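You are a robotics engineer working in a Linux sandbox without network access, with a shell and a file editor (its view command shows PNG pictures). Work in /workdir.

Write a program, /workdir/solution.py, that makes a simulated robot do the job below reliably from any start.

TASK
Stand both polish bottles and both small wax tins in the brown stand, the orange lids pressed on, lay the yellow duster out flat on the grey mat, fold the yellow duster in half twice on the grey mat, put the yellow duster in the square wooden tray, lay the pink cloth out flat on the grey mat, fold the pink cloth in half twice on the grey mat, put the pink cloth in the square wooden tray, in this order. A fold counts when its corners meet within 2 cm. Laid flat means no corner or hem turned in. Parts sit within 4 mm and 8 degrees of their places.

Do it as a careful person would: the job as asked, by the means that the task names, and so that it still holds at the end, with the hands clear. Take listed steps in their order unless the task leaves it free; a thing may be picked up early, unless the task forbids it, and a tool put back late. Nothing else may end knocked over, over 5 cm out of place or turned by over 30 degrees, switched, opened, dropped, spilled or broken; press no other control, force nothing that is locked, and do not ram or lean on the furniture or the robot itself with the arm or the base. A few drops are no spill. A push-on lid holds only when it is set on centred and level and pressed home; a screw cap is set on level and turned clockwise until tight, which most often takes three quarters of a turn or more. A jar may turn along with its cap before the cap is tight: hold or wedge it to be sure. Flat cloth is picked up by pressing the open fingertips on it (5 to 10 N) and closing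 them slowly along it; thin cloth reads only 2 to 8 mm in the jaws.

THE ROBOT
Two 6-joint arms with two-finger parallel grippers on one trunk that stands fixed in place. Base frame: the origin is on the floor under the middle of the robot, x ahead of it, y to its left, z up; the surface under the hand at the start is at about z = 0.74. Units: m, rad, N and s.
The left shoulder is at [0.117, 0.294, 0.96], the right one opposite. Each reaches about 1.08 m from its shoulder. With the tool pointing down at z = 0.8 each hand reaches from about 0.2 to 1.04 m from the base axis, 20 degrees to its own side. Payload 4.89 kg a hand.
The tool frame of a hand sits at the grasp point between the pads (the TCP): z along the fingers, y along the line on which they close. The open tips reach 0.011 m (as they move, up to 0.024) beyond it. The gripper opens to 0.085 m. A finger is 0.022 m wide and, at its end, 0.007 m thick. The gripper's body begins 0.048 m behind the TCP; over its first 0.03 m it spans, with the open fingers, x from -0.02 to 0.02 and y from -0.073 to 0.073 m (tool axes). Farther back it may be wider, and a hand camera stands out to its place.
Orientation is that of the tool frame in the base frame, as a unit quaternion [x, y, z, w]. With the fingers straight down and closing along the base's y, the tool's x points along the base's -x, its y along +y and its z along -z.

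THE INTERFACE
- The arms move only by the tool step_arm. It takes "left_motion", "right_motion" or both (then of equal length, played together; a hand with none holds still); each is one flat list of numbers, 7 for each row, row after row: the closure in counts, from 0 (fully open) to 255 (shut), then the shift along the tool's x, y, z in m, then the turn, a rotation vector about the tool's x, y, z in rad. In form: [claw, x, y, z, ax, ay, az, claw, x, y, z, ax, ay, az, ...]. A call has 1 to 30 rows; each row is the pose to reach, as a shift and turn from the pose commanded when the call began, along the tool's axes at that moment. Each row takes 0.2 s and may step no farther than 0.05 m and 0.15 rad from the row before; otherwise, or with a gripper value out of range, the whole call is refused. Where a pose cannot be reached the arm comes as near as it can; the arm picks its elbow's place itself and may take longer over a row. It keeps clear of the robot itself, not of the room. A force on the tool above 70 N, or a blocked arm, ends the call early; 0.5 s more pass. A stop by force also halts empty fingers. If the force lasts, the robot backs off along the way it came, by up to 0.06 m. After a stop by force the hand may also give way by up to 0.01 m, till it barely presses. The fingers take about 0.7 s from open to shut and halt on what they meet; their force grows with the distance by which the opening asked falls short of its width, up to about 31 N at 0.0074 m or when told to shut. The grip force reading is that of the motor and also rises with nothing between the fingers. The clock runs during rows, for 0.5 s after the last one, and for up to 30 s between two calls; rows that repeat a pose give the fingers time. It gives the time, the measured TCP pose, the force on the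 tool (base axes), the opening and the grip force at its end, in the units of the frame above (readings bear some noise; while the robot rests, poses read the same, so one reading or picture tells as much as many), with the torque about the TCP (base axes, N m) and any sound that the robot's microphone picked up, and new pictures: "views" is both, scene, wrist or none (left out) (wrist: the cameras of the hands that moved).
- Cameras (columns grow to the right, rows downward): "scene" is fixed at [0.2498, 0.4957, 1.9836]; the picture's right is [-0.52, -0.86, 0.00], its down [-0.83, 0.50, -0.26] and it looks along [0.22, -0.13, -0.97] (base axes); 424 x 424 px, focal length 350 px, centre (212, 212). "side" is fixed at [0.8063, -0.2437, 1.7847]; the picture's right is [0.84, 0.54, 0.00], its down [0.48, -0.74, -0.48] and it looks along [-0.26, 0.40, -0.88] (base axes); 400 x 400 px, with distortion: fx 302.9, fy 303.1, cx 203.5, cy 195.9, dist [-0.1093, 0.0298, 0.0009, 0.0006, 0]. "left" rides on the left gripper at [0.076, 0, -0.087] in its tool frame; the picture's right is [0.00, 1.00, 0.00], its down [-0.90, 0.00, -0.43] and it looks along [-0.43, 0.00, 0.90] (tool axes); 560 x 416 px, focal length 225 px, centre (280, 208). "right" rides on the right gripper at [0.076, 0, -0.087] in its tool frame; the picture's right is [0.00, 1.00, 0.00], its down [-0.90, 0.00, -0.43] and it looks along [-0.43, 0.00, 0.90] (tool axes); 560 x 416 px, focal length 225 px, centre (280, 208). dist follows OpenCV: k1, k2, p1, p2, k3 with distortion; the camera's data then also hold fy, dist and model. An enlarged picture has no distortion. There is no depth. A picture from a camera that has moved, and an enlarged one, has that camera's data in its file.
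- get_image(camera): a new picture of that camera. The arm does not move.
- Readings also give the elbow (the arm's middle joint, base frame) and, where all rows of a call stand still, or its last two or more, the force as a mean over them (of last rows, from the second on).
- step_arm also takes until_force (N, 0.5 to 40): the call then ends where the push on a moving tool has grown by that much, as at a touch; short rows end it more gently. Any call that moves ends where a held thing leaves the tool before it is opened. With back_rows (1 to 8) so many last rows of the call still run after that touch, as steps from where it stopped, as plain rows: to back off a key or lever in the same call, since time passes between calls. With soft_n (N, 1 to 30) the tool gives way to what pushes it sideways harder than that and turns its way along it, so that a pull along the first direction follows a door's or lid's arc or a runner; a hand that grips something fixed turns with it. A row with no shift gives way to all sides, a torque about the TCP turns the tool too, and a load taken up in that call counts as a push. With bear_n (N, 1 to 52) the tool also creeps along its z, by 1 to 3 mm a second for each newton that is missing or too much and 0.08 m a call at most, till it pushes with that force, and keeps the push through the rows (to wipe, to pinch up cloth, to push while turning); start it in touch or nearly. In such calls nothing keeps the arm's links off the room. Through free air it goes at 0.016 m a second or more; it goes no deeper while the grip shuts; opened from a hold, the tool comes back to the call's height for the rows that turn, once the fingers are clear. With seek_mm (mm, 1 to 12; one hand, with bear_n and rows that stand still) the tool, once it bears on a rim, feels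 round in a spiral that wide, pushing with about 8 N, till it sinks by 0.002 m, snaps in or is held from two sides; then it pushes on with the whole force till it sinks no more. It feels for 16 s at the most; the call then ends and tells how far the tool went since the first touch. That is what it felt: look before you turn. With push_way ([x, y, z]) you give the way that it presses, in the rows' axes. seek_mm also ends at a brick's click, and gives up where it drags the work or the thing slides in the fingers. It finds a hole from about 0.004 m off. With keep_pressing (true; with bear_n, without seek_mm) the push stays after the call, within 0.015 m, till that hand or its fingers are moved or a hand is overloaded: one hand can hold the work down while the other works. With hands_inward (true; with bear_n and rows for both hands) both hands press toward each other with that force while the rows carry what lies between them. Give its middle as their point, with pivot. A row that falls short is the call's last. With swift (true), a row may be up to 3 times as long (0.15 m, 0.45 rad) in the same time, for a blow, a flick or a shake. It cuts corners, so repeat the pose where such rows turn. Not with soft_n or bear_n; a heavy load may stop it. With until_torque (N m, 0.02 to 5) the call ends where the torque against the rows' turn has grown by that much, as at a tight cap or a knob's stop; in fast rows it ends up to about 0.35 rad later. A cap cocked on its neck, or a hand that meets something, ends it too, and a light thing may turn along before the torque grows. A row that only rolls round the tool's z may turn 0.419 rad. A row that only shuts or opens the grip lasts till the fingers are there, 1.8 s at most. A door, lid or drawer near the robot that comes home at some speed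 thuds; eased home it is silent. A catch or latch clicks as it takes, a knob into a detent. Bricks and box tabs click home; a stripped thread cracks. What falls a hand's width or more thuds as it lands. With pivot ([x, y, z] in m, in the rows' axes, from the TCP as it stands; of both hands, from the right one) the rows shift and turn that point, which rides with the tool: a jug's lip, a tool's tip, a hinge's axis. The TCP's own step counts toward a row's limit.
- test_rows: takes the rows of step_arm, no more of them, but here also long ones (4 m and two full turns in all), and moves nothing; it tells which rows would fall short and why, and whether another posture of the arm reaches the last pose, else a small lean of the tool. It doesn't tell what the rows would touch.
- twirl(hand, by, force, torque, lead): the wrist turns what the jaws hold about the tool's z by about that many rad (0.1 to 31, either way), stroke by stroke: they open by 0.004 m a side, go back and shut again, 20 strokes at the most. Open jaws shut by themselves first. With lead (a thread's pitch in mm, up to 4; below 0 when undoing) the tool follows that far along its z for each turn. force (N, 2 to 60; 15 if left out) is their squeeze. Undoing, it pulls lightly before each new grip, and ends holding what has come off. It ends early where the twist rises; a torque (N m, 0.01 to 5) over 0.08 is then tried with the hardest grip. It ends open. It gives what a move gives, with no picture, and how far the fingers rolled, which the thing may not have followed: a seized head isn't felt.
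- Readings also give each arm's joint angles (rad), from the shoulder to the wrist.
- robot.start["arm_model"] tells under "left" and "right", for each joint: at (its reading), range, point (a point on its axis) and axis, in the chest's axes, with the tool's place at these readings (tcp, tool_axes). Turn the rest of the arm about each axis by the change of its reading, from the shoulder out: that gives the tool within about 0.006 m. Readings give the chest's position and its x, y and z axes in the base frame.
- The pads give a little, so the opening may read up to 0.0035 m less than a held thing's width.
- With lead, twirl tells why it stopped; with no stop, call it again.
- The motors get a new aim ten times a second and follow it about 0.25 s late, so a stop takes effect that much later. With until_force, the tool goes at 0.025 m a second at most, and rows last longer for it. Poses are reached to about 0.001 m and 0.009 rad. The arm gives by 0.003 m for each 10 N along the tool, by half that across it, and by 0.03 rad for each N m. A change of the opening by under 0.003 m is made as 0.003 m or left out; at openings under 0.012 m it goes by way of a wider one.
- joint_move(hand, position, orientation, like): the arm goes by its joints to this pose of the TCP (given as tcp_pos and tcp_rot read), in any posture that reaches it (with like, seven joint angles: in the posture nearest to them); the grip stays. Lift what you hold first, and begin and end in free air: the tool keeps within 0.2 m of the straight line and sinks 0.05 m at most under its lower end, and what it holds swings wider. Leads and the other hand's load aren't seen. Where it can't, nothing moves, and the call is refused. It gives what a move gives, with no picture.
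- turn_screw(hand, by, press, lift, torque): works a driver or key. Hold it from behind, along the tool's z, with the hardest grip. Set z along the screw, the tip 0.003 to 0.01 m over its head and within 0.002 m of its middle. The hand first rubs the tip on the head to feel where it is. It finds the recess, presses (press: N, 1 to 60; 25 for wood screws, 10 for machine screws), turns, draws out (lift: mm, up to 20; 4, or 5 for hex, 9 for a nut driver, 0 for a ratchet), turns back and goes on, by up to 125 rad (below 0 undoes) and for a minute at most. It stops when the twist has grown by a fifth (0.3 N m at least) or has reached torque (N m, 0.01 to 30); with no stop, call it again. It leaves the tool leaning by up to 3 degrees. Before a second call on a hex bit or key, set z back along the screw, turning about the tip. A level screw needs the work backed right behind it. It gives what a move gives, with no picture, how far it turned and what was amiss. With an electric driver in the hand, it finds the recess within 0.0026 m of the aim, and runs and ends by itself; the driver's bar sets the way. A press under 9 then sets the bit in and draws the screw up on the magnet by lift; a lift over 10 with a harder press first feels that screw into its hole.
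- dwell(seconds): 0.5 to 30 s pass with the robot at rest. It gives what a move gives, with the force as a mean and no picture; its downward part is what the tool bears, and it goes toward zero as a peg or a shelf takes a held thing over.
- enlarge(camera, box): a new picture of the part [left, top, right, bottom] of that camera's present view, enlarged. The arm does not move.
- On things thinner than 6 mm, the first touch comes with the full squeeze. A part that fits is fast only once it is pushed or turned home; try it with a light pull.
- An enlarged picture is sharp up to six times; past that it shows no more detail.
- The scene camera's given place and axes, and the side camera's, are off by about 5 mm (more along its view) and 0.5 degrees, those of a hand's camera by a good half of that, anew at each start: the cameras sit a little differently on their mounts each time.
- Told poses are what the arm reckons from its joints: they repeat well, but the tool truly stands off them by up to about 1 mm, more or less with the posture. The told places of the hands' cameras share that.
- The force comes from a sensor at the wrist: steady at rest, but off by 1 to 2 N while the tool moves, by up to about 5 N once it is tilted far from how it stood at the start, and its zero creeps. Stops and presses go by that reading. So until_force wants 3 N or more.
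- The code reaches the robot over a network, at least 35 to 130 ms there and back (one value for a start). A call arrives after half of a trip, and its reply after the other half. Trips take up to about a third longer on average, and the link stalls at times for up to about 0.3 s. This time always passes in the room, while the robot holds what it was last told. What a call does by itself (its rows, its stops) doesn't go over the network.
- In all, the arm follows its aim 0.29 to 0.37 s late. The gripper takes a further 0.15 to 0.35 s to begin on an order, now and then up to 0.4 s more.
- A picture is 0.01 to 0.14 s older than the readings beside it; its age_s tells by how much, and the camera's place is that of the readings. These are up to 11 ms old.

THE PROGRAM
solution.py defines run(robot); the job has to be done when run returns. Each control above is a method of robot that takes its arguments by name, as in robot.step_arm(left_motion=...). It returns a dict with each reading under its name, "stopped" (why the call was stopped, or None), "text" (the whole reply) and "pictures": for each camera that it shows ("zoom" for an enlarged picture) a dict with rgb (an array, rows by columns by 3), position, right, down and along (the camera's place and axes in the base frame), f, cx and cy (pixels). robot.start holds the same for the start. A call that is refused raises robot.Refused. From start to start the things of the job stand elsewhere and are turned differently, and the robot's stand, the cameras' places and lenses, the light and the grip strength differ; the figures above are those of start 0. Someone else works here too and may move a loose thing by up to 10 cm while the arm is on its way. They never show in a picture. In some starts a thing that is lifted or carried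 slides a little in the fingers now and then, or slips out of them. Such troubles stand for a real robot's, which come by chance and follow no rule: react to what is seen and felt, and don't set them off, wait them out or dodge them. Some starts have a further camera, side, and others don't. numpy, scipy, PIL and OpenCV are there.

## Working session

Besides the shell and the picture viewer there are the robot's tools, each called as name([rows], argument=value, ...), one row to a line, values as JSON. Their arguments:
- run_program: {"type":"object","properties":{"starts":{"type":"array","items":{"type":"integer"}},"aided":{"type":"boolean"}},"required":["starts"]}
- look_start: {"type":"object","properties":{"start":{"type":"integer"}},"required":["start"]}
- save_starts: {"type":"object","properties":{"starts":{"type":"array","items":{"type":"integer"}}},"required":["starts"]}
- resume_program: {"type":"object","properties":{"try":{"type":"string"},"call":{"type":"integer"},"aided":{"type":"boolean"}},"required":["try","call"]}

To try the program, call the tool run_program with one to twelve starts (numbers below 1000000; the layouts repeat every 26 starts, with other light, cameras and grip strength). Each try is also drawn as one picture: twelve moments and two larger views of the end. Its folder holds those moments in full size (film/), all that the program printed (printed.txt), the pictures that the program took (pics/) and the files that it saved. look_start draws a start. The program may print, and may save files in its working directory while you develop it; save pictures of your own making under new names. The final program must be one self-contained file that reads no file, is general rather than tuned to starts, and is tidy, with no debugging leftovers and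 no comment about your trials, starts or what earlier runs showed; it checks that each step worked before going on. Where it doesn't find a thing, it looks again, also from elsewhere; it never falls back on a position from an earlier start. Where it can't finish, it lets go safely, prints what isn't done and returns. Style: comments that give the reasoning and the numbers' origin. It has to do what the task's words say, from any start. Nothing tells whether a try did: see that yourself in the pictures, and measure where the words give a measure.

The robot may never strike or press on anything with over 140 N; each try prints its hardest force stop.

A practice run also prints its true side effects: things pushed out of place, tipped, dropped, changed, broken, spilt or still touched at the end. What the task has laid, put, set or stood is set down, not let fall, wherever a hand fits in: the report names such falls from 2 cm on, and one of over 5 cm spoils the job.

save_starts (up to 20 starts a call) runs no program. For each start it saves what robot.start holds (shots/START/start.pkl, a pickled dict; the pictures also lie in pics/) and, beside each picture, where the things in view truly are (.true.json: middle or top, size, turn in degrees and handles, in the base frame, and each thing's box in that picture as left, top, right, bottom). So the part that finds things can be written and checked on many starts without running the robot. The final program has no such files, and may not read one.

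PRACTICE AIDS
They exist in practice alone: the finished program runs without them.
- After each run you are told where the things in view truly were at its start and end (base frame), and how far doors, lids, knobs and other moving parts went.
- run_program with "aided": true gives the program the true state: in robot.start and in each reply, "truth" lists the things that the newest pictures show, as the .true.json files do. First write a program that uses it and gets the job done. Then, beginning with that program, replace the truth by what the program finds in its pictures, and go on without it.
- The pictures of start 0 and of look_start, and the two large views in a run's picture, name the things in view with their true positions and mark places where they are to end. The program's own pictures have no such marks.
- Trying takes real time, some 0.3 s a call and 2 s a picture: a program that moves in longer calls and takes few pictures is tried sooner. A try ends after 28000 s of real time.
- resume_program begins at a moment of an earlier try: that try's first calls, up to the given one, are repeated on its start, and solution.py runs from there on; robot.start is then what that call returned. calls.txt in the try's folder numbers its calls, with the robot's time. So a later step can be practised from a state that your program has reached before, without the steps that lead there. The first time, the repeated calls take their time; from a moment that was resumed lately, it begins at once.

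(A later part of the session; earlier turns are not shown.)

```bash
cd /workdir; cat src/50_scan.py src/55_hands.py
```

```text
# ---------------------------------------------------------------------------------------------
# Seeing a cloth: its outline and its height, from several views of one hand camera
# ---------------------------------------------------------------------------------------------
@dataclass(frozen=True)
class Fabric:
    name: str

    def colour(self, red, blue, light):
        """By log colour ratios against the mat. Where the pink one's stripes cross it is nearly
        neutral, but twice as bright as the mat."""
        if self is YELLOW:
            return (blue < -0.55) & (red > 0.03) & (red < -0.45 * blue)
        return (red > np.where(light > 0.45, 0.035, 0.11)) & (blue > -0.085)


YELLOW, PINK = Fabric('yellow duster'), Fabric('pink cloth')
SHORT, LONG = 0.292, 0.313      # the sides of either cloth, measured in pictures of it lying flat
STEP = 0.002        # spacing of the points of an outline


def sweep_heights(views, grid, levels):
    """For each cell the level on which the views' fine textures agree best, and how well."""
    grains = [view.grain() * view.free() for view in views]
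    window = 0.0025 / grid.cell
    scores = []
    for z in levels:
        maps = [grid.draw(view, grain, z) for view, grain in zip(views, grains)]
        joint = cv2.GaussianBlur(sum(maps) ** 2, (0, 0), window)
        apart = cv2.GaussianBlur(sum(m * m for m in maps), (0, 0), window)
        scores.append((joint / (apart + 1e-6) - 1) / (len(views) - 1))
    scores = np.array(scores)
    best = np.clip(scores.argmax(axis=0), 1, len(levels) - 2)
    samples = [np.take_along_axis(scores, (best + k)[None], 0)[0] for k in (-1, 0, 1)]
    return np.interp(best + peak_shift(*samples), np.arange(len(levels)), levels), samples[1]


def largest_patch(mask):
    """The largest connected part of a mask, with its holes filled, and its contour in cells."""
    mask = cv2.morphologyEx(mask.astype(np.uint8), cv2.MORPH_OPEN, np.ones((3, 3), np.uint8))
    contours = cv2.findContours(mask, cv2.RETR_EXTERNAL, cv2.CHAIN_APPROX_NONE)[0]
    if not contours:
        raise Trouble('the cloth is not in view')
    contour = max(contours, key=cv2.contourArea)
    return cv2.drawContours(np.zeros_like(mask), [contour], 0, 1, -1) > 0, contour[:, 0]


@dataclass
class Corner:
    """A tip of the outline. merit, 0 to 1, tells how much it looks like a bare corner of the cloth."""
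    index: int
    xy: np.ndarray
    arms: tuple     # the ways that the outline takes from here, forward and backward
    angle: float
    merit: float


def crossing(a, b):
    """Where two lines meet, each given as a point and a direction."""
    normals = np.array([across(a[1]), across(b[1])])
    return np.linalg.lstsq(normals, [normals[0] @ a[0], normals[1] @ b[0]], rcond=None)[0]


class Hem:
    """One of the four sides of a cloth that lies more or less open, or of a folded one."""

    def __init__(self, points, rim):
        self.points, self.rim = points, rim
        core = np.float32(points[len(points) // 8:-(len(points) // 8)] * 1000)
        line = cv2.fitLine(core, cv2.DIST_L1, 0, 0.01, 0.01).ravel().astype(float)
        self.along = line[:2] * np.sign(line[:2] @ (points[-1] - points[0]))
        self.inward = across(self.along)
        self.line = (line[2:] / 1000, self.along)

    def join(self, before, after):
        """Its ends are where its line meets those of its neighbours."""
        self.ends = np.array([crossing(before.line, self.line), crossing(self.line, after.line)])
        self.length = dist(*self.ends)
        self.middle = self.ends.mean(axis=0)

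    def at(self, run):
        """The point of the outline that far along from the first end."""
        return self.points[np.argmin(np.abs((self.points - self.ends[0]) @ self.along - run))]


class Scan:
    """The cloth as it lies. The outline runs anticlockwise; rim is the height just inside it."""

    def __init__(self, views, grey, fabric, centre, half, floor=MAT_Z):
        self.views, self.grey, self.fabric = views, grey, fabric
        self.grid = grid = Grid(centre, half, 0.001)
        levels = floor + np.r_[np.arange(-0.006, 0.03, 0.001), np.arange(0.03, 0.07, 0.0015)]
        z, self.trust = sweep_heights(views, grid, levels)
        z = cv2.medianBlur(z.astype(np.float32), 5)
        colour = [fabric.colour(*view.chroma(grey)).astype(np.float32) for view in views]
        seen = [grid.draw(view, view.free(), z) for view in views]
        votes = sum(s * grid.draw(view, c, z) for view, c, s in zip(views, colour, seen))
        self.mask, contour = largest_patch(cv2.GaussianBlur(votes / np.maximum(sum(seen), 1), (0, 0), 1) > 0.55)
        self.photo = grid.draw(views[0], views[0].rgb, z)  # dev
        self.area = self.mask.sum() * grid.cell ** 2
        self.middle = grid.points()[self.mask].mean(axis=0)
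        self.height = z - self.ground(z, floor)
        self.trace(contour)
        self.corners = self.find_corners()

    def ground(self, z, floor):
        """The bare surface round the cloth as the cameras see it, so that their errors cancel."""
        gap = cv2.distanceTransform((~self.mask).astype(np.uint8), cv2.DIST_L2, 3) * self.grid.cell
        bare = (gap > 0.012) & (gap < 0.05) & (self.trust > 0.5) & (np.abs(z - floor) < 0.005)
        if bare.sum() < 2000:
            return floor
        terms = np.dstack([self.grid.points() - self.middle, np.ones(z.shape)])
        fit = least_squares(lambda c: terms[bare][::7] @ c - z[bare][::7], [0, 0, floor], loss='cauchy', f_scale=0.001)
        return terms @ fit.x

    def trace(self, contour):
        line = self.grid.xy(contour[::-1] if cv2.contourArea(contour, oriented=True) < 0 else contour)
        line = sum(np.roll(line, k, axis=0) for k in range(-2, 3)) / 5
        line = np.vstack([line, line[:1]])
        run = np.r_[0, np.cumsum(np.linalg.norm(np.diff(line, axis=0), axis=1))]
        marks = np.arange(0, run[-1] - STEP / 2, STEP)
        self.outline = np.column_stack([np.interp(marks, run, line[:, k]) for k in (0, 1)])
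        chord = np.roll(self.outline, -4, axis=0) - np.roll(self.outline, 4, axis=0)
        self.inward = across(chord.T).T / np.linalg.norm(chord, axis=1, keepdims=True)
        rim = np.median([self.grid.read(self.height, self.outline + depth * self.inward)
                         for depth in (0.004, 0.006, 0.008, 0.010, 0.012)], axis=0)
        self.rim = np.median([np.roll(rim, k) for k in range(-3, 4)], axis=0)

    def stretch(self, start, count, values=None):
        """count points of the outline (or their values) from start on; backward if count < 0."""
        values = self.outline if values is None else values
        return values[(start + np.sign(count) * np.arange(abs(count))) % len(values)]

    def find_corners(self):
        ahead, behind = (np.roll(self.outline, -k, axis=0) - self.outline for k in (9, -9))
        angles = (bearing(behind.T) - bearing(ahead.T)) % (2 * np.pi)
        least = np.min([np.roll(angles, k) for k in range(-8, 9)], axis=0)
        corners = []
        for index in np.flatnonzero((angles == least) & (angles < 2.5)):
            arms, wobble, lines = [], 0, []
            for sense in (1, -1):
                points = self.stretch(index + 3 * sense, 15 * sense)
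                arm = unit(points[-4:].mean(axis=0) - points[:4].mean(axis=0))
                wobble = max(wobble, np.ptp(points @ across(arm)))
                arms.append(arm)
                lines.append((points.mean(axis=0), arm))
            angle = (bearing(arms[1]) - bearing(arms[0])) % (2 * np.pi)
            meet = crossing(*lines)
            blunt = dist(meet, self.outline[index])
            rim = np.percentile(self.stretch(index - 14, 29, self.rim), 80)
            # A bare corner is square, sharp, straight-sided and lies low; a fold stands over 10 mm high.
            doubt = np.array([(abs(angle - np.pi / 2) - 0.12) / 0.3, (blunt - 0.004) / 0.005,
                              (wobble - 0.002) / 0.004, (rim - 0.004) / 0.005])
            merit = float(np.exp(-np.sum(np.maximum(doubt, 0) ** 2)))
            corners.append(Corner(index, meet if blunt < 0.005 else self.outline[index], tuple(arms), angle, merit))
        return corners

    @cached_property
    def hems(self):
        """The outline cut into four, anticlockwise, at its farthest points along the diagonals."""
        tilt = np.radians(cv2.minAreaRect(np.float32(self.outline * 1000))[2])
        cuts = [int(np.argmax(self.outline @ way(tilt + (k + 0.5) * np.pi / 2))) for k in range(4)]
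        counts = np.maximum((np.roll(cuts, -1) - cuts) % len(self.outline), 12) + 1
        hems = [Hem(self.stretch(cut, n), self.stretch(cut, n, self.rim)) for cut, n in zip(cuts, counts)]
        for k, hem in enumerate(hems):
            hem.join(hems[k - 1], hems[(k + 1) % 4])
        return hems

    def lack(self, corner):
        """How far the outline stays from a point where there should be a corner."""
        return np.linalg.norm(self.outline - corner, axis=1).min()

    def peak(self, near, radius):
        """The cloth's greatest height round a point, bar the highest tenth, which may be noise."""
        inside = self.mask & (np.linalg.norm(self.grid.points() - near, axis=2) < radius) & (self.trust > 0.3)
        return np.percentile(self.height[inside], 90) if inside.any() else 0.0

    def picture(self, truth=None, marks=()):  # dev
        a = self.photo[:, :, ::-1].copy()  # dev
        b = cv2.applyColorMap(np.clip((self.height + 0.002) / 0.024 * 255, 0, 255).astype('u1'), cv2.COLORMAP_TURBO)  # dev
        b[~self.mask] //= 3  # dev
        px = lambda p: tuple(int(round(x)) for x in self.grid.cells(np.array(p)[:2]))  # dev
        for p, r in zip(self.outline, self.rim):  # dev
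            cv2.circle(a, px(p), 0, (0, 255, 0) if r < 0.005 else (255, 255, 0) if r < 0.008 else (0, 0, 255), -1)  # dev
        for c in self.corners:  # dev
            cv2.putText(a, '%d' % (c.merit * 99), px(c.xy), 0, 0.45, (255, 255, 255), 1)  # dev
        for i, p in enumerate(truth['own_corners'] if truth else []):  # dev
            cv2.circle(b, px(p), 5, (255, 255, 255), 1); cv2.putText(b, '%d' % i, px(np.array(p)[:2] + 0.005), 0, 0.45, (255, 255, 255), 1)  # dev
        for p, d in marks:  # dev
            cv2.line(a, px(p - d), px(p + d), (255, 0, 0), 2)  # dev
        return np.vstack([a, b])  # dev


# ---------------------------------------------------------------------------------------------
# Moves with cloth. Their poses give the fingertips: their middle, and their lowest edge's height.
# ---------------------------------------------------------------------------------------------
TIPS = tip_reach(0.0)
LAYER = 0.0013          # what one layer of cloth adds to the reading of the jaws
EMPTY = 0.0014          # shut on nothing they read up to 1.2 mm, on a single layer 1.6 mm or more
BLADE = 0.029           # pushed at its edge, the cloth stands up in the jaws from about this far in
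RELEASE_Z = 0.016       # let go this high, a fingertip meets the standing hem with some leverage
V = dict(clamp=True, deep=0.032)  # dev


@dataclass
class Grip:
    """A pinch: the middle of the open jaws, and the line of closing, which points into the cloth."""
    xy: np.ndarray
    inward: np.ndarray
    gap: float
    slide: float = 0.0      # the hand moves inward by this much as it shuts
    tilt: float = 0.0       # it leans so that the outer finger is the lower

    @property
    def held(self):
        return self.xy + self.slide * self.inward


def edge_grip(edge, inward, depth=BLADE, layers=1):
    """The inner finger pins the cloth while the outer one sweeps in over the mat from 7 mm off the
    edge. That stands all layers up between the pads; a pinch from above would take the top one only."""
    gap = depth + 0.007
    if layers == 1 and not V['clamp']: return Grip(edge + (depth - gap / 2) * inward, inward, gap)  # dev
    return Grip(edge + (depth - gap / 2) * inward, inward, gap, gap / 2, layers * LAYER / gap)


def sole(poses, gap):
    """How far the lowest edge of leaning fingertips lies under their middle."""
    return np.abs(frames(poses)[:, 2, :2]) @ [0.011, gap / 2 + 0.007]


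def shifted(poses, xy):
    return np.asarray(poses) + np.r_[xy, 0, 0, 0, 0]


def lay_curve(length, drag):
    """(ground covered, height) for laying down a cloth that hangs this long and dragging it on.

    The hands move on faster than they sink at first, so that the lower edge trails and is not
    run over, and end with a level pull that draws out the slack.
    """
    return np.array([[0, length + 0.02], [0.3 * length, 0.88 * length],
                     [length + 0.4 * drag, RELEASE_Z + 0.012], [length + drag, RELEASE_Z]])


@dataclass
class Plan:
    """A move with cloth for one hand or two: from the pinches up, and then down to the release."""
    grips: dict
    starts: dict
    up: dict
    down: dict
    pull: np.ndarray        # the way that the hands go at the end
    floor: float = MAT_Z

    def whole(self):
        """All its poses, from a place over and beside the pinches on."""
        return {hand: [*self.approach(hand), self.starts[hand], *self.up[hand], *self.down[hand]] for hand in self.starts}

    def approach(self, hand):
        outward = self.starts[hand][:2] - np.mean([q[:2] for q in self.starts.values()], axis=0)
        aside = unit(outward) * np.clip(0.13 - np.linalg.norm(outward), 0, 0.05)
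        return shifted(raised(self.starts[hand], 0.11), aside), raised(self.starts[hand], 0.05)


class Hands:
    """Plans such moves and carries them out."""

    def __init__(self, rig):
        self.rig = rig
        self.chance = np.random.default_rng(0)      # varies near-equal choices, so no dead end repeats

    # ----- planning

    def pinch_poses(self, hand, grip, turn=0.0, lean=(0, 0)):
        """The fingertips' poses for a grip, either way round. They lean as near as they can to
        lean, but only about the line of closing, so that both tips stay on the ground."""
        neutral = heading(hand, grip.xy) - turn / 2
        first = neutral + wrap(bearing(grip.inward) - np.pi / 2 - neutral, np.pi)
        found = []
        for yaw in (first, first - np.pi * np.sign(first - neutral + 1e-9)):
            leans = way(yaw) @ lean + np.array([0, 1, -1, 2, -2, 3, -3, 4, -4, 5, -5]) * 0.11
            poses = np.array([pose(grip.xy, MAT_Z, yaw, by * way(yaw) + grip.tilt * grip.inward)
                              for by in leans if abs(by) < 0.6])
            arms = [Posture(hand, backed(q, TIPS))
                    for q in (poses, raised(poses, 0.05), shifted(poses, grip.held - grip.xy))]
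            good = np.all([arm.in_reach() for arm in arms], axis=0)
            good &= arms[0].room(self.rig.corner, self.rig.boxes.values()) > 0.006
            found += list(poses[good][:1])
        return found

    def tool_paths(self, paths, step, gap=None):
        """Dense paths of the TCPs for waypoints of the fingertips."""
        dense = {hand: within_reach(hand, path, TIPS) for hand, path in blend(paths, step).items()}
        for hand, path in dense.items():
            path[:, 2] += sole(path, self.rig.opening[hand] if gap is None else gap)
        return dense

    def strain(self, plan):
        """What speaks against a plan: lean, wrist roll, or no room at all."""
        dense = self.tool_paths(plan.whole(), 0.09, 0.0)
        if self.rig.clearance(dense, {hand: self.rig.park(hand) for hand in HANDS}) < 0.006:
            return np.inf
        return sum(np.linalg.norm(path[:, 4:], axis=1).max() + 0.1 * np.abs(Posture(hand, path).roll).max()
                   for hand, path in dense.items())

    def easiest(self, options):
        """Of (handicap, plan) pairs the plan with the least handicap and strain, or None."""
        ranked = []
        for handicap, plan in options:
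            least = sum(np.linalg.norm(q[4:]) + 0.1 * max(abs(heading(hand, p) - p[3]) for p in (q, plan.down[hand][-1]))
                        for hand, q in plan.starts.items())
            handicap += 0.05 * self.chance.normal()
            ranked.append((handicap + least, handicap, plan))
        best = (np.inf, None)
        for bound, handicap, plan in sorted(ranked, key=lambda option: option[0])[:60]:
            if bound < best[0]:
                best = min(best, (handicap + self.strain(plan), plan), key=lambda option: option[0])
        note('  plans', len(ranked), round(best[0], 2))  # dev
        return best[1]

    def hangs(self, grips, length, width, line, pull, drag, floor=MAT_Z):
        """Ways to lift a cloth by the grips (given by hand), let it hang this long over line and
        lay it down along pull. Two hands end up abreast, width apart."""
        middle = np.mean([grip.held for grip in grips.values()], axis=0)
        if len(grips) == 2:
            now = bearing(grips[LEFT].held - grips[RIGHT].held)
            turns = [wrap(bearing(then) - now) for then in (across(pull), -across(pull))
                     if min(np.sin(now), then[1]) > -0.75]      # else the arms would cross
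        else:
            now, turns = 0, [wrap(bearing(pull) - bearing(grip.inward), np.pi) for grip in grips.values()]
        pair = len(grips) - 1
        for turn, apart in itertools.product(turns, (0, 0.2, 0.35)[:1 + 2 * pair]):
            ways = [self.pinch_poses(hand, grip, turn, -apart * SIDE[hand] * way(now)) for hand, grip in grips.items()]
            for starts in itertools.product(*ways) if abs(turn) < 2.0 else ():
                plan = Plan(grips, dict(zip(grips, starts)), {}, {}, pull, floor)
                for hand, start in plan.starts.items():
                    yaw = start[3] + turn - wrap(start[3] + turn - bearing(across(pull)), np.pi)
                    plan.up[hand] = []
                    for t in np.linspace(0, 1, 5):
                        out = pair * SIDE[hand] * way(now + t * turn)
                        xy = middle + t * (line - middle) + dist(grips[hand].held, middle) * out
                        z = MAT_Z + (length + 0.06 if t else 0.7 * length + 0.03)
                        plan.up[hand].append(pose(xy, z, start[3] + t * (yaw - start[3]), -apart * out))
                    plan.down[hand] = [pose(line + run * pull + width / 2 * out, floor + z, yaw, -apart * out)
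                                       for run, z in lay_curve(length, drag)]
                yield 0.15 * abs(turn) + apart, plan

    def folds(self, grips, targets, turn, floor):
        """Ways to carry the grips over to their targets. On a roof-shaped path the raised part
        hangs straight down and so does not pull at the part that stays."""
        middle = np.mean([grip.held for grip in grips.values()], axis=0)
        pull = unit(np.mean(list(targets.values()), axis=0) - middle)
        for apart in (0, 0.2, 0.3, 0.4)[:3 * len(grips) - 2]:
            ways = [self.pinch_poses(hand, grip, 0, -apart * unit(grip.held - middle)) for hand, grip in grips.items()]
            for starts in itertools.product(*ways):
                plan = Plan(grips, dict(zip(grips, starts)), {}, {}, pull, floor)
                for hand, start in plan.starts.items():
                    here, there = grips[hand].held, targets[hand]
                    path = [pose(here + t * (there - here), MAT_Z + z * dist(here, there) + 0.015, start[3] + t * turn,
                                 -apart * unit(here - middle)) for t, z in ((0.15, 0.17), (0.42, 0.40), (0.58, 0.38), (0.9, 0.1))]
                    plan.up[hand], plan.down[hand] = path, [pose(there, floor + RELEASE_Z, start[3] + turn, path[-1][4:])]
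                yield apart, plan

    # ----- acting

    def tips(self, hand):
        q = self.rig.pose(hand)
        return raised(backed(q, -TIPS), -sole(q, self.rig.opening[hand])[0])

    def go(self, paths, step=0.04, **options):
        """Moves the fingertips on from where they are. A cloth that slips out is not chased: the
        move ends as planned, over the mat, and the next look shows what has become of it."""
        paths = {hand: [self.tips(hand), *np.atleast_2d(path)] for hand, path in paths.items()}
        return self.rig.move(self.tool_paths(paths, step), step=0.049, despite_loss=True, **options)

    def hover(self, plan, gap):
        rig, hands = self.rig, list(plan.starts)
        goals = {hand: rig.park(hand) for hand in HANDS}
        goals.update({hand: within_reach(hand, plan.approach(hand)[0], TIPS) for hand in hands})
        rig.travel(goals, gap, floor=0.88)
        self.go({hand: plan.approach(hand)[1] for hand in hands})

    def press(self, poses, force):
        """Comes down on the cloth gently and bears on it."""
        rig = self.rig
        self.go({hand: raised(q, -0.004) for hand, q in poses.items()}, 0.005, until_force=4)
        if any(self.tips(hand)[2] > MAT_Z + 0.024 for hand in poses):
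            raise Trouble('the fingers have met something above the cloth')
        rig.move({hand: rig.pose(hand) for hand in poses}, hold=2, bear_n=force)

    def pinch(self, plan, force=6):
        """Presses the open fingertips down, shuts them slowly and checks the catch a little higher."""
        rig = self.rig
        gap = max(grip.gap for grip in plan.grips.values())
        self.hover(plan, gap)
        self.press(plan.starts, force)
        note('  bear', rig.state['time'], [(self.tips(h)[2].round(4), rig.force(h)[2]) for h in plan.starts])  # dev
        shares = np.linspace(0, 1, int(gap / 0.004) + 1)[1:]
        if not any(g.slide for g in plan.grips.values()): shares = shares[[len(shares) // 3, 2 * len(shares) // 3, -1]]  # dev
        rig.move({hand: [np.r_[shifted(rig.pose(hand), t * (grip.held - grip.xy)), (1 - t) * gap] for t in shares]
                  for hand, grip in plan.grips.items()}, bear_n=force)
        note('  shut', rig.state['time'], [(self.tips(h)[2].round(4), round(dist(self.tips(h)[:2], g.held), 4), rig.force(h)[2], rig.gap(h)) for h, g in plan.grips.items()])  # dev
        self.go({hand: [raised(self.tips(hand), z) for z in (0.004, 0.008, 0.012, 0.025)] for hand in plan.starts})
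        note('  lifted', rig.state['time'], [(rig.gap(h), rig.state[h + '_grip_force']) for h in plan.starts])  # dev
        self.peek(plan)  # dev
        if any(rig.gap(hand) < EMPTY for hand in plan.starts):
            self.go({hand: at_height(self.tips(hand), MAT_Z + RELEASE_Z) for hand in plan.starts})
            raise Trouble('a pinch caught nothing')

    def peek(self, plan):  # dev
        if V.get('peek'): self.rig.look(list(plan.starts)[0], [130, 100, 430, 330])  # dev

    def stretch(self, plan):
        """Draws the hands apart till the cloth between them is taut, and fits the way down to that."""
        self.go({hand: at_height(plan.down[hand][0], self.tips(hand)[2]) for hand in HANDS}, 0.003, until_force=3)
        line = self.tips(LEFT)[:2] - self.tips(RIGHT)[:2]
        narrower = dist(plan.down[LEFT][0][:2], plan.down[RIGHT][0][:2]) - np.linalg.norm(line) + 0.003
        note('  stretch', self.rig.state['time'], np.linalg.norm(line), narrower, [(self.rig.force(h), self.rig.gap(h)) for h in HANDS])  # dev
        for hand in HANDS:
            plan.down[hand] = shifted(plan.down[hand], -SIDE[hand] * narrower / 2 * unit(line))

    def carry_out(self, plan, stretch=False, iron=True):
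        """Returns whether all hands held on to the end."""
        rig, hands = self.rig, list(plan.starts)
        self.pinch(plan)
        if stretch:
            self.go(plan.up)
            self.stretch(plan)
            self.go(plan.down, 0.035)
        else:
            self.go({hand: [*plan.up[hand], *plan.down[hand]] for hand in hands}, 0.03)
        held = all(rig.gap(hand) >= EMPTY for hand in hands)
        note('  laid', rig.state['time'], [rig.gap(h) for h in hands])  # dev
        self.peek(plan)  # dev
        gap = max(grip.gap for grip in plan.grips.values())
        rig.set_gap(hands, gap)
        if iron:
            # The hem keeps the bend that it had in the jaws; the rear finger lays it over and presses it.
            strokes = ((0, RELEASE_Z - 0.003), (0.010, 0.008), (0.015, 0.004), (0.015, -0.006))
            self.go({hand: [at_height(shifted(self.tips(hand), (gap / 2 + run) * plan.pull), plan.floor + z)
                            for run, z in strokes] for hand in hands}, 0.005, until_force=4)
            note('  ironed', rig.state['time'], [self.tips(h)[2].round(4) for h in hands])  # dev
            self.peek(plan)  # dev
        rig.withdraw(hands, 0.09)
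        return held

    def let_go(self, safe):
        """After trouble: brings what may hang from the hands down toward a safe place, and leaves."""
        rig = self.rig
        shut = [hand for hand in HANDS if rig.opening[hand] < 0.01 and rig.gap(hand) >= EMPTY]
        if shut and min(self.tips(hand)[2] for hand in shut) > MAT_Z + 0.04:
            to_safe = safe - np.mean([self.tips(hand)[:2] for hand in shut], axis=0)
            for share in (1, 0.5, 0):
                over = {hand: shifted(self.tips(hand), share * to_safe) for hand in shut}
                paths = {hand: [self.tips(hand), q, at_height(q, MAT_Z + 0.03)] for hand, q in over.items()}
                if rig.clearance(self.tool_paths(paths, 0.04)) > -0.005:
                    with suppress(Trouble):
                        self.go({hand: path[1:] for hand, path in paths.items()})
                    break
        for hand in HANDS:
            with suppress(Trouble):
                if rig.opening[hand] < 0.03:
                    rig.set_gap([hand], 0.04, despite_loss=True)
            with suppress(Trouble):
                if rig.pose(hand)[2] < 0.85:
                    rig.withdraw([hand], 0.09)
```

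```bash
cd /workdir; cat src/60_cloth.py
```

```text
# ---------------------------------------------------------------------------------------------
# The tray
# ---------------------------------------------------------------------------------------------
TRAY_HALF = np.array([0.125, 0.1225])
TRAY_FLOOR, TRAY_RIM = TABLE_Z + 0.007, TABLE_Z + 0.035


class Tray:
    def __init__(self, rig):
        self.rig = rig
        self.middle, self.along = rig.mat + [0.18, -0.4], None      # where to look first
        self.cloths = 0

    def find(self):
        rig = self.rig
        for shift in ((0, 0), (0, 0), (-0.12, 0), (0, 0.15), (0, 0), (0, 0)):
            centre = self.middle + shift
            rig.travel({LEFT: rig.park(LEFT), RIGHT: rig.vantage(RIGHT, centre, 0.42, heading(RIGHT, centre))}, JAW, hold=2)
            view = rig.look_at(RIGHT, centre, 0.24, TRAY_RIM)
            red, blue, _ = view.chroma(rig.grey[RIGHT])
            grid = Grid(centre, 0.26, 0.002)
            wood = grid.draw(view, (red > 0.04) * (blue < -0.17) * view.free(), TRAY_RIM)
            self.middle, self.along = find_box(grid, wood, TRAY_HALF, 0.007) or (self.middle, None)
            if self.along is not None and dist(self.middle, centre) < 0.05:
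                rig.keep_clear_of('tray', self.middle, self.along, TRAY_HALF, TRAY_RIM)
                return
        raise Trouble('the tray was not found')


# ---------------------------------------------------------------------------------------------
# One cloth, from its heap to the tray
# ---------------------------------------------------------------------------------------------
INSET_GRIP = 0.014      # a finger is 22 mm wide, so this far from a corner it is wholly on the hem


def doubt(excess, scale):
    """1 while a measure keeps within its limit, falling off as it exceeds it."""
    return float(np.exp(-(max(excess, 0) / scale) ** 2))


def cleanness(scan, grip):
    """How likely the inner finger is to meet a single layer there, and the outer one bare ground."""
    def spots(runs):
        return np.array([grip.xy + s * grip.inward + t * across(grip.inward) for s in runs for t in (-0.009, 0, 0.009)])

    inner, outer = spots(np.linspace(-0.004, 0.024, 7)), spots((-0.024, -0.018))
    on_cloth = scan.grid.read(scan.mask, inner)
    if on_cloth.mean() < 0.6:
        return 0.0
    low = doubt(np.percentile(scan.grid.read(scan.height, inner)[on_cloth], 85) - 0.006, 0.008)
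    return (0.15 + 0.85 * low) * (1 - 0.7 * scan.grid.read(scan.mask, outer).mean())


def rank_pairs(scan, hung_from):
    """Pairs of grips for two hands, as (worth, grip, grip, whether they span a whole hem).

    Hung from two neighbouring corners the cloth falls flat. Hung from any fair length of one
    hem it shows the opposite hem with both its corners. Two tips at random only spread it a little.
    A hem lies lower than a fold; also, folds run toward the place that the cloth last hung from.
    """
    count = len(scan.outline)
    tips = {corner.index: corner for corner in scan.corners}
    spots = sorted(set(tips) | {i for i in range(0, count, 5) if all(abs(wrap(i - k, count)) > 7 for k in tips)})

    def grip_at(index, sense):
        """For a hem that runs on from here along the outline (sense 1) or against it."""
        if index not in tips:
            return edge_grip(scan.outline[index], scan.inward[index])
        arm = tips[index].arms[sense < 0]
        return edge_grip(tips[index].xy + INSET_GRIP / np.tan(min(tips[index].angle, np.pi / 2) / 2) * arm, sense * across(arm))

    grips = {(i, sense): grip_at(i, sense) for i in spots for sense in (1, -1)}
    clean = {key: cleanness(scan, grip) for key, grip in grips.items()}
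    pairs = []
    for a, b in itertools.permutations(spots, 2):
        steps, span = (b - a) % count, dist(grips[a, 1].held, grips[b, -1].held)
        if not 0.09 < span < LONG or steps > count / 2:
            continue
        along = unit(scan.outline[b] - scan.outline[a])
        bow = (scan.stretch(a, steps) - scan.outline[a]) @ across(along)
        low = doubt(np.mean(scan.stretch(a, steps, scan.rim) > 0.0065) - 0.2, 0.3)
        ray = (scan.outline[a] + scan.outline[b]) / 2 - hung_from
        if np.linalg.norm(ray) > 0.15 and unit(ray) @ across(along) < -0.55:
            low = max(low, 0.6)
        # An outward bulge hides a corner; an inward one may be just a pleat in the hem.
        one_hem = low * doubt(-bow.min() - 0.012, 0.018) * doubt(bow.max() - 0.015, 0.03)
        merits = [tips[i].merit if i in tips else 0 for i in (a, b)]
        both = merits[0] * merits[1]
        between = any(c.merit > 0.4 and 0 < (c.index - a) % count < steps for c in scan.corners)
        whole = both * max(one_hem, 0.0 if between else 0.55)
        part = (1 - both) * max(one_hem, 0.25 * (a in tips and b in tips)) * (span + 0.1 * sum(merits))
        single = clean[a, 1] * clean[b, -1]
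        pairs.append((whole * single ** 0.5 + part * single ** 0.2, grips[a, 1], grips[b, -1], whole > 0.3))
    return pairs


class Cloth:
    def __init__(self, rig, hands, tray, fabric):
        self.rig, self.hands, self.tray, self.fabric = rig, hands, tray, fabric
        self.place = rig.mat + [-0.03, 0.42]    # where to look first: the bench left of the mat
        # The place for the flat cloth, well inside the mat, that is nearest to both arms.
        self.site = np.clip([0.55, 0.0], rig.mat - MAT_HALF + LONG / 2 + 0.04, rig.mat + MAT_HALF - LONG / 2 - 0.04)
        self.hung_from = self.place
        self.hangs_by_one = 0       # in a row
        self.missed = []            # grips that have failed on the cloth as it lies now
        self.mended = set()         # repairs tried since it was last laid down
        self.open_side = None       # of the folded cloth: the way from its middle to its free hems
        self.count = 0  # dev

    # ----- seeing

    def locate(self):
        """Finds the cloth in a wide view, trying further places if it is not where it was left."""
        rig = self.rig
        bench = Grid(rig.mat + BENCH.mean(axis=0), (BENCH[1] - BENCH[0]) / 2 + [0.05, 0], 0.004)
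        for centre in (self.place, rig.mat, rig.mat + [-0.1, 0.35], rig.mat + [0.1, 0.3], rig.mat + [0, -0.35]):
            hand = self.watcher(centre)
            rig.travel({hand: rig.vantage(hand, centre, 0.55, heading(hand, centre))}, JAW, hold=1)
            view = rig.look(hand)
            colour = bench.draw(view, self.fabric.colour(*view.chroma(rig.grey[hand])) * view.free(), MAT_Z + 0.01)
            if (colour > 0.5).sum() * bench.cell ** 2 > 0.006:      # a tight heap covers twice that
                self.place = bench.points()[largest_patch(colour > 0.5)[0]].mean(axis=0)
                return
        raise Trouble('the %s was not found' % self.fabric.name)

    def watcher(self, xy):
        """The hand that looks at this place; the other one is sent out of the way."""
        hand, other = HANDS if xy[1] > self.rig.mat[1] - MAT_HALF[1] else HANDS[::-1]
        if dist(self.rig.pose(other)[:3], self.rig.park(other)[:3]) > 0.01:
            self.rig.travel({other: self.rig.park(other)}, JAW)
        return hand

    def scan(self):
        """Four views 14 cm apart from 0.5 m up give the heights to about a millimetre."""
        rig = self.rig
        for _ in range(3):
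            hand, views = self.watcher(self.place), []
            aside = min(0, rig.corner[1] - 0.3 - self.place[1])     # room for the arm by the wall
            for dx, dy in ((0, -0.07), (-0.07, 0), (0, 0.07), (0.06, 0)):
                goal = rig.vantage(hand, self.place, 0.5, 0.0, (dx, dy + aside))
                if rig.clearance({hand: goal}) > 0.005:
                    rig.travel({hand: goal}, JAW, hold=2)
                    views.append(rig.look_at(hand, self.place, 0.22))
            with suppress(Trouble):
                if len(views) < 2:
                    raise Trouble('no two views are to be had')
                scan = Scan(views, rig.grey[hand], self.fabric, self.place, 0.26)
                if np.abs(scan.outline - self.place).max() < 0.25 and dist(scan.middle, self.place) < 0.09:
                    self.place = scan.middle
                    self.record(scan, hand)  # dev
                    return scan
            self.locate()
        raise Trouble('the %s could not be made out' % self.fabric.name)

    def record(self, scan, hand):  # dev
        rig = self.rig  # dev
        self.truth = t = next((t for t in rig.truth or [] if t['name'] == self.fabric.name), None)  # dev
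        self.count += 1  # dev
        pickle.dump(dict(views=[v.picture for v in scan.views], mount=rig.mount[hand], grey=rig.grey[hand], centre=scan.grid.origin + 0.26, truth=t, name=self.fabric.name, mat=rig.mat, hung=self.hung_from), open('scan_%s%02d.pkl' % (self.fabric.name[0], self.count), 'wb'))  # dev
        self.errors = None  # dev
        if t:  # dev
            c = np.array(t['own_corners']); d = np.linalg.norm(c[:, None] - c, axis=2)  # dev
            self.errors = (min(max(d[0, 1], d[2, 3]), max(d[1, 2], d[0, 3])), d.max())  # dev
        note('scan', self.fabric.name[0], self.count, rig.state['time'], round(time.time() - _T0), 'area %.4f' % scan.area, t and 'open %.2f e1 %.0f e2 %.0f' % (t['lies_open'], self.errors[0] * 1000, self.errors[1] * 1000), [round(c.merit, 2) for c in scan.corners], t and t['own_corners'])  # dev
        self.show(scan)  # dev

    def show(self, scan, plan=None):  # dev
        cv2.imwrite('scan_%s%02d.png' % (self.fabric.name[0], self.count), scan.picture(self.truth, [(g.xy, g.inward * max(g.gap, 0.01) / 2) for g in (plan.grips.values() if plan else ())]))  # dev

    # ----- spreading

    def line(self, pull, length, drag):
        """Where to let the cloth hang so that it comes to lie on the site. The whole way stays
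        over the mat, so that a cloth that slips out falls neither off the bench nor on the stand."""
        run = length + drag
        slack = np.maximum(MAT_HALF - [0.05, 0.04] - run / 2 * np.abs(pull), 0)
        middle = np.clip(self.site - (drag + BLADE) / 2 * pull, self.rig.mat - slack, self.rig.mat + slack)
        return middle - run / 2 * pull

    def hang(self, scan, plan, **options):
        self.show(scan, plan)  # dev
        self.missed += [grip.xy for grip in plan.grips.values()]
        self.hands.carry_out(plan, **options)
        self.missed, self.mended = [], set()
        self.hung_from = np.mean([path[-1][:2] for path in plan.down.values()], axis=0)
        self.place = (self.hung_from + np.mean([path[0][:2] for path in plan.down.values()], axis=0)) / 2 + 0.02 * plan.pull

    def fresh(self, grip):
        """A factor against grips that have just failed, with some chance in it."""
        return 0.35 ** sum(dist(grip.xy, xy) < 0.018 for xy in self.missed) * np.exp(0.1 * self.hands.chance.normal())

    def hangs_by_two(self, grips, length, width, drag):
        for order, k in itertools.product((grips, grips[::-1]), range(4)):
            pull = way(k * np.pi / 2)
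            yield from self.hands.hangs(dict(zip(HANDS, order)), length, width, self.line(pull, length, drag), pull, drag)

    def spread(self, scan):
        """Hangs the cloth from the most promising pair of places, or else from one, and lays it down."""
        on_mat = np.all(np.abs(scan.middle - self.rig.mat) < MAT_HALF)
        pairs = [(worth * self.fresh(a) * self.fresh(b), a, b, whole)
                 for worth, a, b, whole in (rank_pairs(scan, self.hung_from) if on_mat else ())]
        tried = []
        for worth, a, b, whole in sorted(pairs, key=lambda pair: -pair[0]):
            if worth < 0.11 / (1 + self.hangs_by_one) or len(tried) > 7:
                break
            if any(dist(a.xy, c.xy) + dist(b.xy, d.xy) < 0.03 for c, d in tried):
                continue
            tried.append((a, b))
            span = dist(a.held, b.held)
            taut = whole and span > SHORT - 2 * INSET_GRIP - 0.012
            width = span if taut else min(span + (0.2 if whole else 0.08), LONG - 2 * INSET_GRIP)
            plan = self.hands.easiest(self.hangs_by_two((a, b), LONG - BLADE if whole else 0.33, width, 0.05))
            if plan:
                note('PAIR', round(worth, 2), whole, round(span, 2), plan.pull.round(), 'flip' if unit(plan.up[LEFT][-1][:2] - plan.up[RIGHT][-1][:2]) @ across(plan.pull) * (across(plan.grips[LEFT].inward + plan.grips[RIGHT].inward) @ (plan.grips[LEFT].xy - plan.grips[RIGHT].xy)) > 0 else 'plain')  # dev
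                self.hang(scan, plan, stretch=not taut)
                self.hangs_by_one = 0
                return
        self.spread_by_one(scan, self.single_grips(scan))

    def single_grips(self, scan):
        """Tips of the outline, best first: hung from a corner the cloth shows the opposite one.
        The tip farthest from where it last hung is a corner. Pinches from above come last."""
        options = []
        for corner in scan.corners:
            grip = edge_grip(corner.xy, unit(corner.arms[0] + corner.arms[1]), BLADE + 0.006)
            far = dist(corner.xy, self.hung_from)
            options.append(((0.2 + corner.merit) * (0.3 + cleanness(scan, grip)) * (0.1 + far) ** 2 * self.fresh(grip), grip))
        from_above = [Grip(scan.middle + 0.015 * self.hands.chance.normal(size=2), way(k * np.pi / 4), 0.05) for k in range(4)]
        tips = [grip for _, grip in sorted(options, key=lambda option: -option[0])]
        return from_above + tips if len(self.missed) % 4 == 3 else tips + from_above

    def spread_by_one(self, scan, grips):
        """One hand draws the cloth across the mat, best from right to left: that leaves its lowest
        corner lying bare where both hands can reach it."""
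        for grip in grips:
            plan = self.hands.easiest(
                (handicap + 0.3 * (pull[1] < 0), plan) for hand in HANDS for pull in (way(np.pi / 2), way(-np.pi / 2))
                for handicap, plan in self.hands.hangs({hand: grip}, 0.39, 0, self.line(pull, 0.39, 0.03), pull, 0.03))
            if plan:
                note('ONE', list(plan.starts), plan.pull.round())  # dev
                self.hang(scan, plan)
                self.hangs_by_one += 1
                return
        raise Trouble('no grip on the %s is within reach' % self.fabric.name)

    # ----- making it quite flat

    def flaws(self, scan):
        """For each corner and each hem, its worst measure as a share of what a flat cloth may show.
        A part that is turned in takes 20 mm or more off the outline and lies over 10 mm high."""
        hems = scan.hems
        corners = [max(scan.lack(hem.ends[0]) / 0.0105, scan.peak(hem.ends[0], 0.035) / 0.021) for hem in hems]
        first_long = hems[0].length + hems[2].length > hems[1].length + hems[3].length
        edges = []
        for k, hem in enumerate(hems):
            depth = (LONG, SHORT)[(k % 2 == 0) == first_long]
            short_by = depth - min(hems[k - 1].length, hems[(k + 1) % 4].length)
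            edges.append(max(np.percentile(hem.rim, 90) / 0.0105, short_by / 0.012) + np.mean(hem.rim))
        return np.array(corners), np.array(edges)

    def on_mat(self, points):
        return bool(np.all(np.abs(points - self.rig.mat) < MAT_HALF))

    def is_flat(self, scan):
        return scan.area > 0.95 * SHORT * LONG and np.max(self.flaws(scan)) < 1 and self.on_mat(scan.outline)

    def flatten(self, scan):
        """A cloth that is nearly flat gets each of two repairs once, before it is hung anew."""
        if scan.area > 0.9 * SHORT * LONG:
            corners, edges = self.flaws(scan)
            note('  flaws', corners, edges, self.on_mat(scan.outline))  # dev
            for repair in (self.draw_out, self.smooth) if edges.max() > 1 else (self.smooth, self.draw_out):
                if repair.__name__ not in self.mended:
                    self.mended.add(repair.__name__)
                    if repair(scan, corners, edges):
                        return
        self.spread(scan)

    def strokes(self, grips):
        """Ways to move fingertips along the cloth, each by its grip's slide."""
        for starts in itertools.product(*(self.hands.pinch_poses(hand, grip) for hand, grip in grips.items())):
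            starts = dict(zip(grips, starts))
            ends = {hand: [shifted(q, grips[hand].held - grips[hand].xy)] for hand, q in starts.items()}
            yield 0, Plan(grips, starts, {hand: [] for hand in grips}, ends, -grips[next(iter(grips))].inward)

    def smooth(self, scan, corners, edges):
        """A fingertip skims outward over each corner that stands up or lies over, and presses it."""
        done = False
        for k in np.flatnonzero(corners > 1):
            hem = scan.hems[k]
            inward = unit(hem.along - scan.hems[k - 1].along)
            run = 2 * min(scan.lack(hem.ends[0]), 0.04) + 0.025
            grip = Grip(hem.ends[0] + (run + 0.015) * inward, inward, 0.0, -run)
            plan = self.hands.easiest(option for hand in HANDS for option in self.strokes({hand: grip}))
            if plan:
                note('SMOOTH', k, list(plan.starts))  # dev
                self.show(scan, plan)  # dev
                self.hands.hover(plan, 0.0)
                self.hands.go({hand: [raised(q, 0.004), raised(plan.down[hand][0], 0.003)] for hand, q in plan.starts.items()},
                              0.005, until_force=5)
                self.hands.press({hand: path[0] for hand, path in plan.down.items()}, 5)
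                self.rig.withdraw(plan.starts, 0.09)
                done = True
        return done

    def draw_out(self, scan, corners, edges):
        """Slides the cloth away from its worst side: what is turned under stays behind and unrolls."""
        worst = np.maximum(edges, np.maximum(corners, np.roll(corners, -1))) + 0.3 * edges
        for k in np.argsort(-worst)[:2]:
            hem = scan.hems[(k + 2) % 4]
            run = max((run for run in (0.06, 0.05, 0.04, 0.03) if self.on_mat(hem.ends - (run + 0.006) * hem.inward)), default=0)
            grips = [Grip(hem.at(at) + 0.025 * hem.inward, hem.inward, 0.015, -run) for at in (0.04, hem.length - 0.04)]
            plan = run and worst[k] > 1.2 and self.hands.easiest(
                option for order in (grips, grips[::-1]) for option in self.strokes(dict(zip(HANDS, order))))
            if plan:
                note('DRAG', k, run)  # dev
                self.show(scan, plan)  # dev
                self.hands.hover(plan, 0.015)
                self.hands.press(plan.starts, 4)
                self.rig.move({hand: shifted(self.rig.pose(hand), -run * hem.inward) for hand in HANDS},
                              step=0.01, despite_loss=True, bear_n=4)
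                self.rig.withdraw(HANDS, 0.09)
                self.place = self.place - run * hem.inward
                return True
        return False

    # ----- folding

    def far_from_right(self, xy):
        """A handicap for leaving the free corners where the right hand, which takes them to the tray, has to lean."""
        return 6 * max(0, dist(xy, SHOULDER[RIGHT][:2]) - 0.85)

    def fold_once(self, scan):
        """Both hands take a hem by its corners and lay it on the opposite hem."""
        def options():
            for k, hem in enumerate(scan.hems):
                far = scan.hems[(k + 2) % 4]
                grips = [edge_grip(hem.at(run), hem.inward) for run in (INSET_GRIP, hem.length - INSET_GRIP)]
                half = dist(grips[0].held, grips[1].held) / 2
                targets = [far.at(far.length / 2 + sense * half) + BLADE * far.inward for sense in (1, -1)]
                if not V['clamp']: targets = [t - 0.012 * hem.inward for t in targets]  # dev
                turn = wrap(bearing(-far.inward) - bearing(hem.inward))
                for order in (1, -1):
                    for handicap, plan in self.hands.folds(dict(zip(HANDS, grips[::order])), dict(zip(HANDS, targets[::order])),
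                                                           turn, MAT_Z + LAYER):
                        yield handicap + min(self.far_from_right(end) for end in far.ends), plan

        plan = self.hands.easiest(options())
        if not plan:
            raise Trouble('no first fold is within reach')
        note('FOLD1', 'B', plan.pull.round(2))  # dev
        self.show(scan, plan)  # dev
        self.hands.carry_out(plan)
        self.open_side = plan.pull
        self.place = scan.middle + SHORT / 4 * plan.pull

    def fold_once_a(self, scan):  # dev
        def options():  # dev
            for k in (0, 1):  # dev
                grips = [Grip(h.at(h.length / 2) + 0.014 * h.inward, h.along, 0.036) for h in (scan.hems[k], scan.hems[k + 2])]  # dev
                yield from self.hangs_by_two(grips, scan.hems[k].length / 2 - 0.015, dist(grips[0].xy, grips[1].xy), 0.03)  # dev
        plan = self.hands.easiest(options())  # dev
        if not plan: raise Trouble('no first fold is within reach')  # dev
        note('FOLD1', 'A', plan.pull.round(2))  # dev
        self.hang(scan, plan, iron=False)  # dev
        self.open_side = -plan.pull  # dev

    def fold_again(self, scan):
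        """A narrow end of the strip, both layers together, is laid on its other end."""
        hems = scan.hems
        free = int(np.argmin([hem.inward @ self.open_side for hem in hems]))

        def options():
            for sense in (1, -1):
                hem, far = hems[(free + sense) % 4], hems[(free - sense) % 4]
                turn = wrap(bearing(-far.inward) - bearing(hem.inward))
                corner = far.ends[(sense + 1) // 2]
                # Distances are taken from the first fold, which is where both ends must agree.
                for runs, hands in ((((hem.length / 2,), (LEFT,)), ((hem.length / 2,), (RIGHT,))) if V['fold2'] == 'd' else  # dev
                                    (((0.02, hem.length - 0.02), HANDS), ((0.02, hem.length - 0.02), HANDS[::-1]))):  # dev
                    grips = [edge_grip(hem.at(hem.length - run if sense > 0 else run), hem.inward, V['deep'], 2) for run in runs]
                    targets = [far.at(run if sense > 0 else far.length - run) + V['deep'] * far.inward for run in runs]
                    for handicap, plan in self.hands.folds(dict(zip(hands, grips)), dict(zip(hands, targets)), turn, MAT_Z + 2 * LAYER):
                        yield handicap + self.far_from_right(corner), plan

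        plan = self.hands.easiest(options())
        if not plan and V['fold2'] == 'c': V['fold2'] = 'd'; plan = self.hands.easiest(options())  # dev
        if not plan:
            raise Trouble('no second fold is within reach')
        note('FOLD2', V['fold2'], V['deep'], list(plan.starts), plan.pull.round(2))  # dev
        self.show(scan, plan)  # dev
        self.hands.carry_out(plan)
        self.open_side = unit(plan.pull - hems[free].inward)
        self.place = scan.middle + SHORT / 4 * plan.pull

    def stow(self, scan, middle, along, floor):
        """The right hand takes all four corners together and lays the cloth down along a diagonal of the tray."""
        hems = scan.hems
        k = int(np.argmax([hem.ends[0] @ self.open_side for hem in hems]))
        corner, inward = hems[k].ends[0], unit(hems[k].along - hems[k - 1].along)
        depth = V['deep'] + 0.012
        corner = corner + ((scan.outline - corner) @ inward).min() * inward
        size = ((scan.outline - corner) @ inward).max()
        grips, first = [edge_grip(corner, inward, depth, 4)], bearing(along) + np.pi / 4
        if V['stow'] == 'm':  # dev
            depth, first, size = V['deep'], bearing(along), (hems[0].length + hems[1].length) / 2  # dev
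            grips = [edge_grip(h.at(h.length / 2), h.inward, depth, 4) for h in (hems[k], hems[k - 1])]  # dev
        drag = 0.02
        tray = self.rig.boxes.pop('tray', None)
        plan = self.hands.easiest(option for grip in grips for pull in way(first + np.arange(4) * np.pi / 2).T
                                  for option in self.hands.hangs({RIGHT: grip}, size - depth, 0, middle - (size / 2 + drag) * pull, pull, drag, floor))
        if not plan:
            raise Trouble('the way to the tray is out of reach')
        note('STOW', V['stow'], V['deep'], plan.pull.round(2), round(size, 3))  # dev
        self.show(scan, plan)  # dev
        try:
            self.hands.carry_out(plan)
        finally:
            if tray: self.rig.boxes['tray'] = tray
        self.open_side = plan.pull
        if V['stow'] == 'm':  # dev
            sign = np.sign(across(-plan.grips[RIGHT].inward) @ -inward) * np.sign(way(plan.starts[RIGHT][3]) @ across(-plan.grips[RIGHT].inward)) * np.sign(way(plan.down[RIGHT][-1][3]) @ across(plan.pull))  # dev
            self.open_side = unit(plan.pull + sign * across(plan.pull))  # dev
        self.place = middle
```

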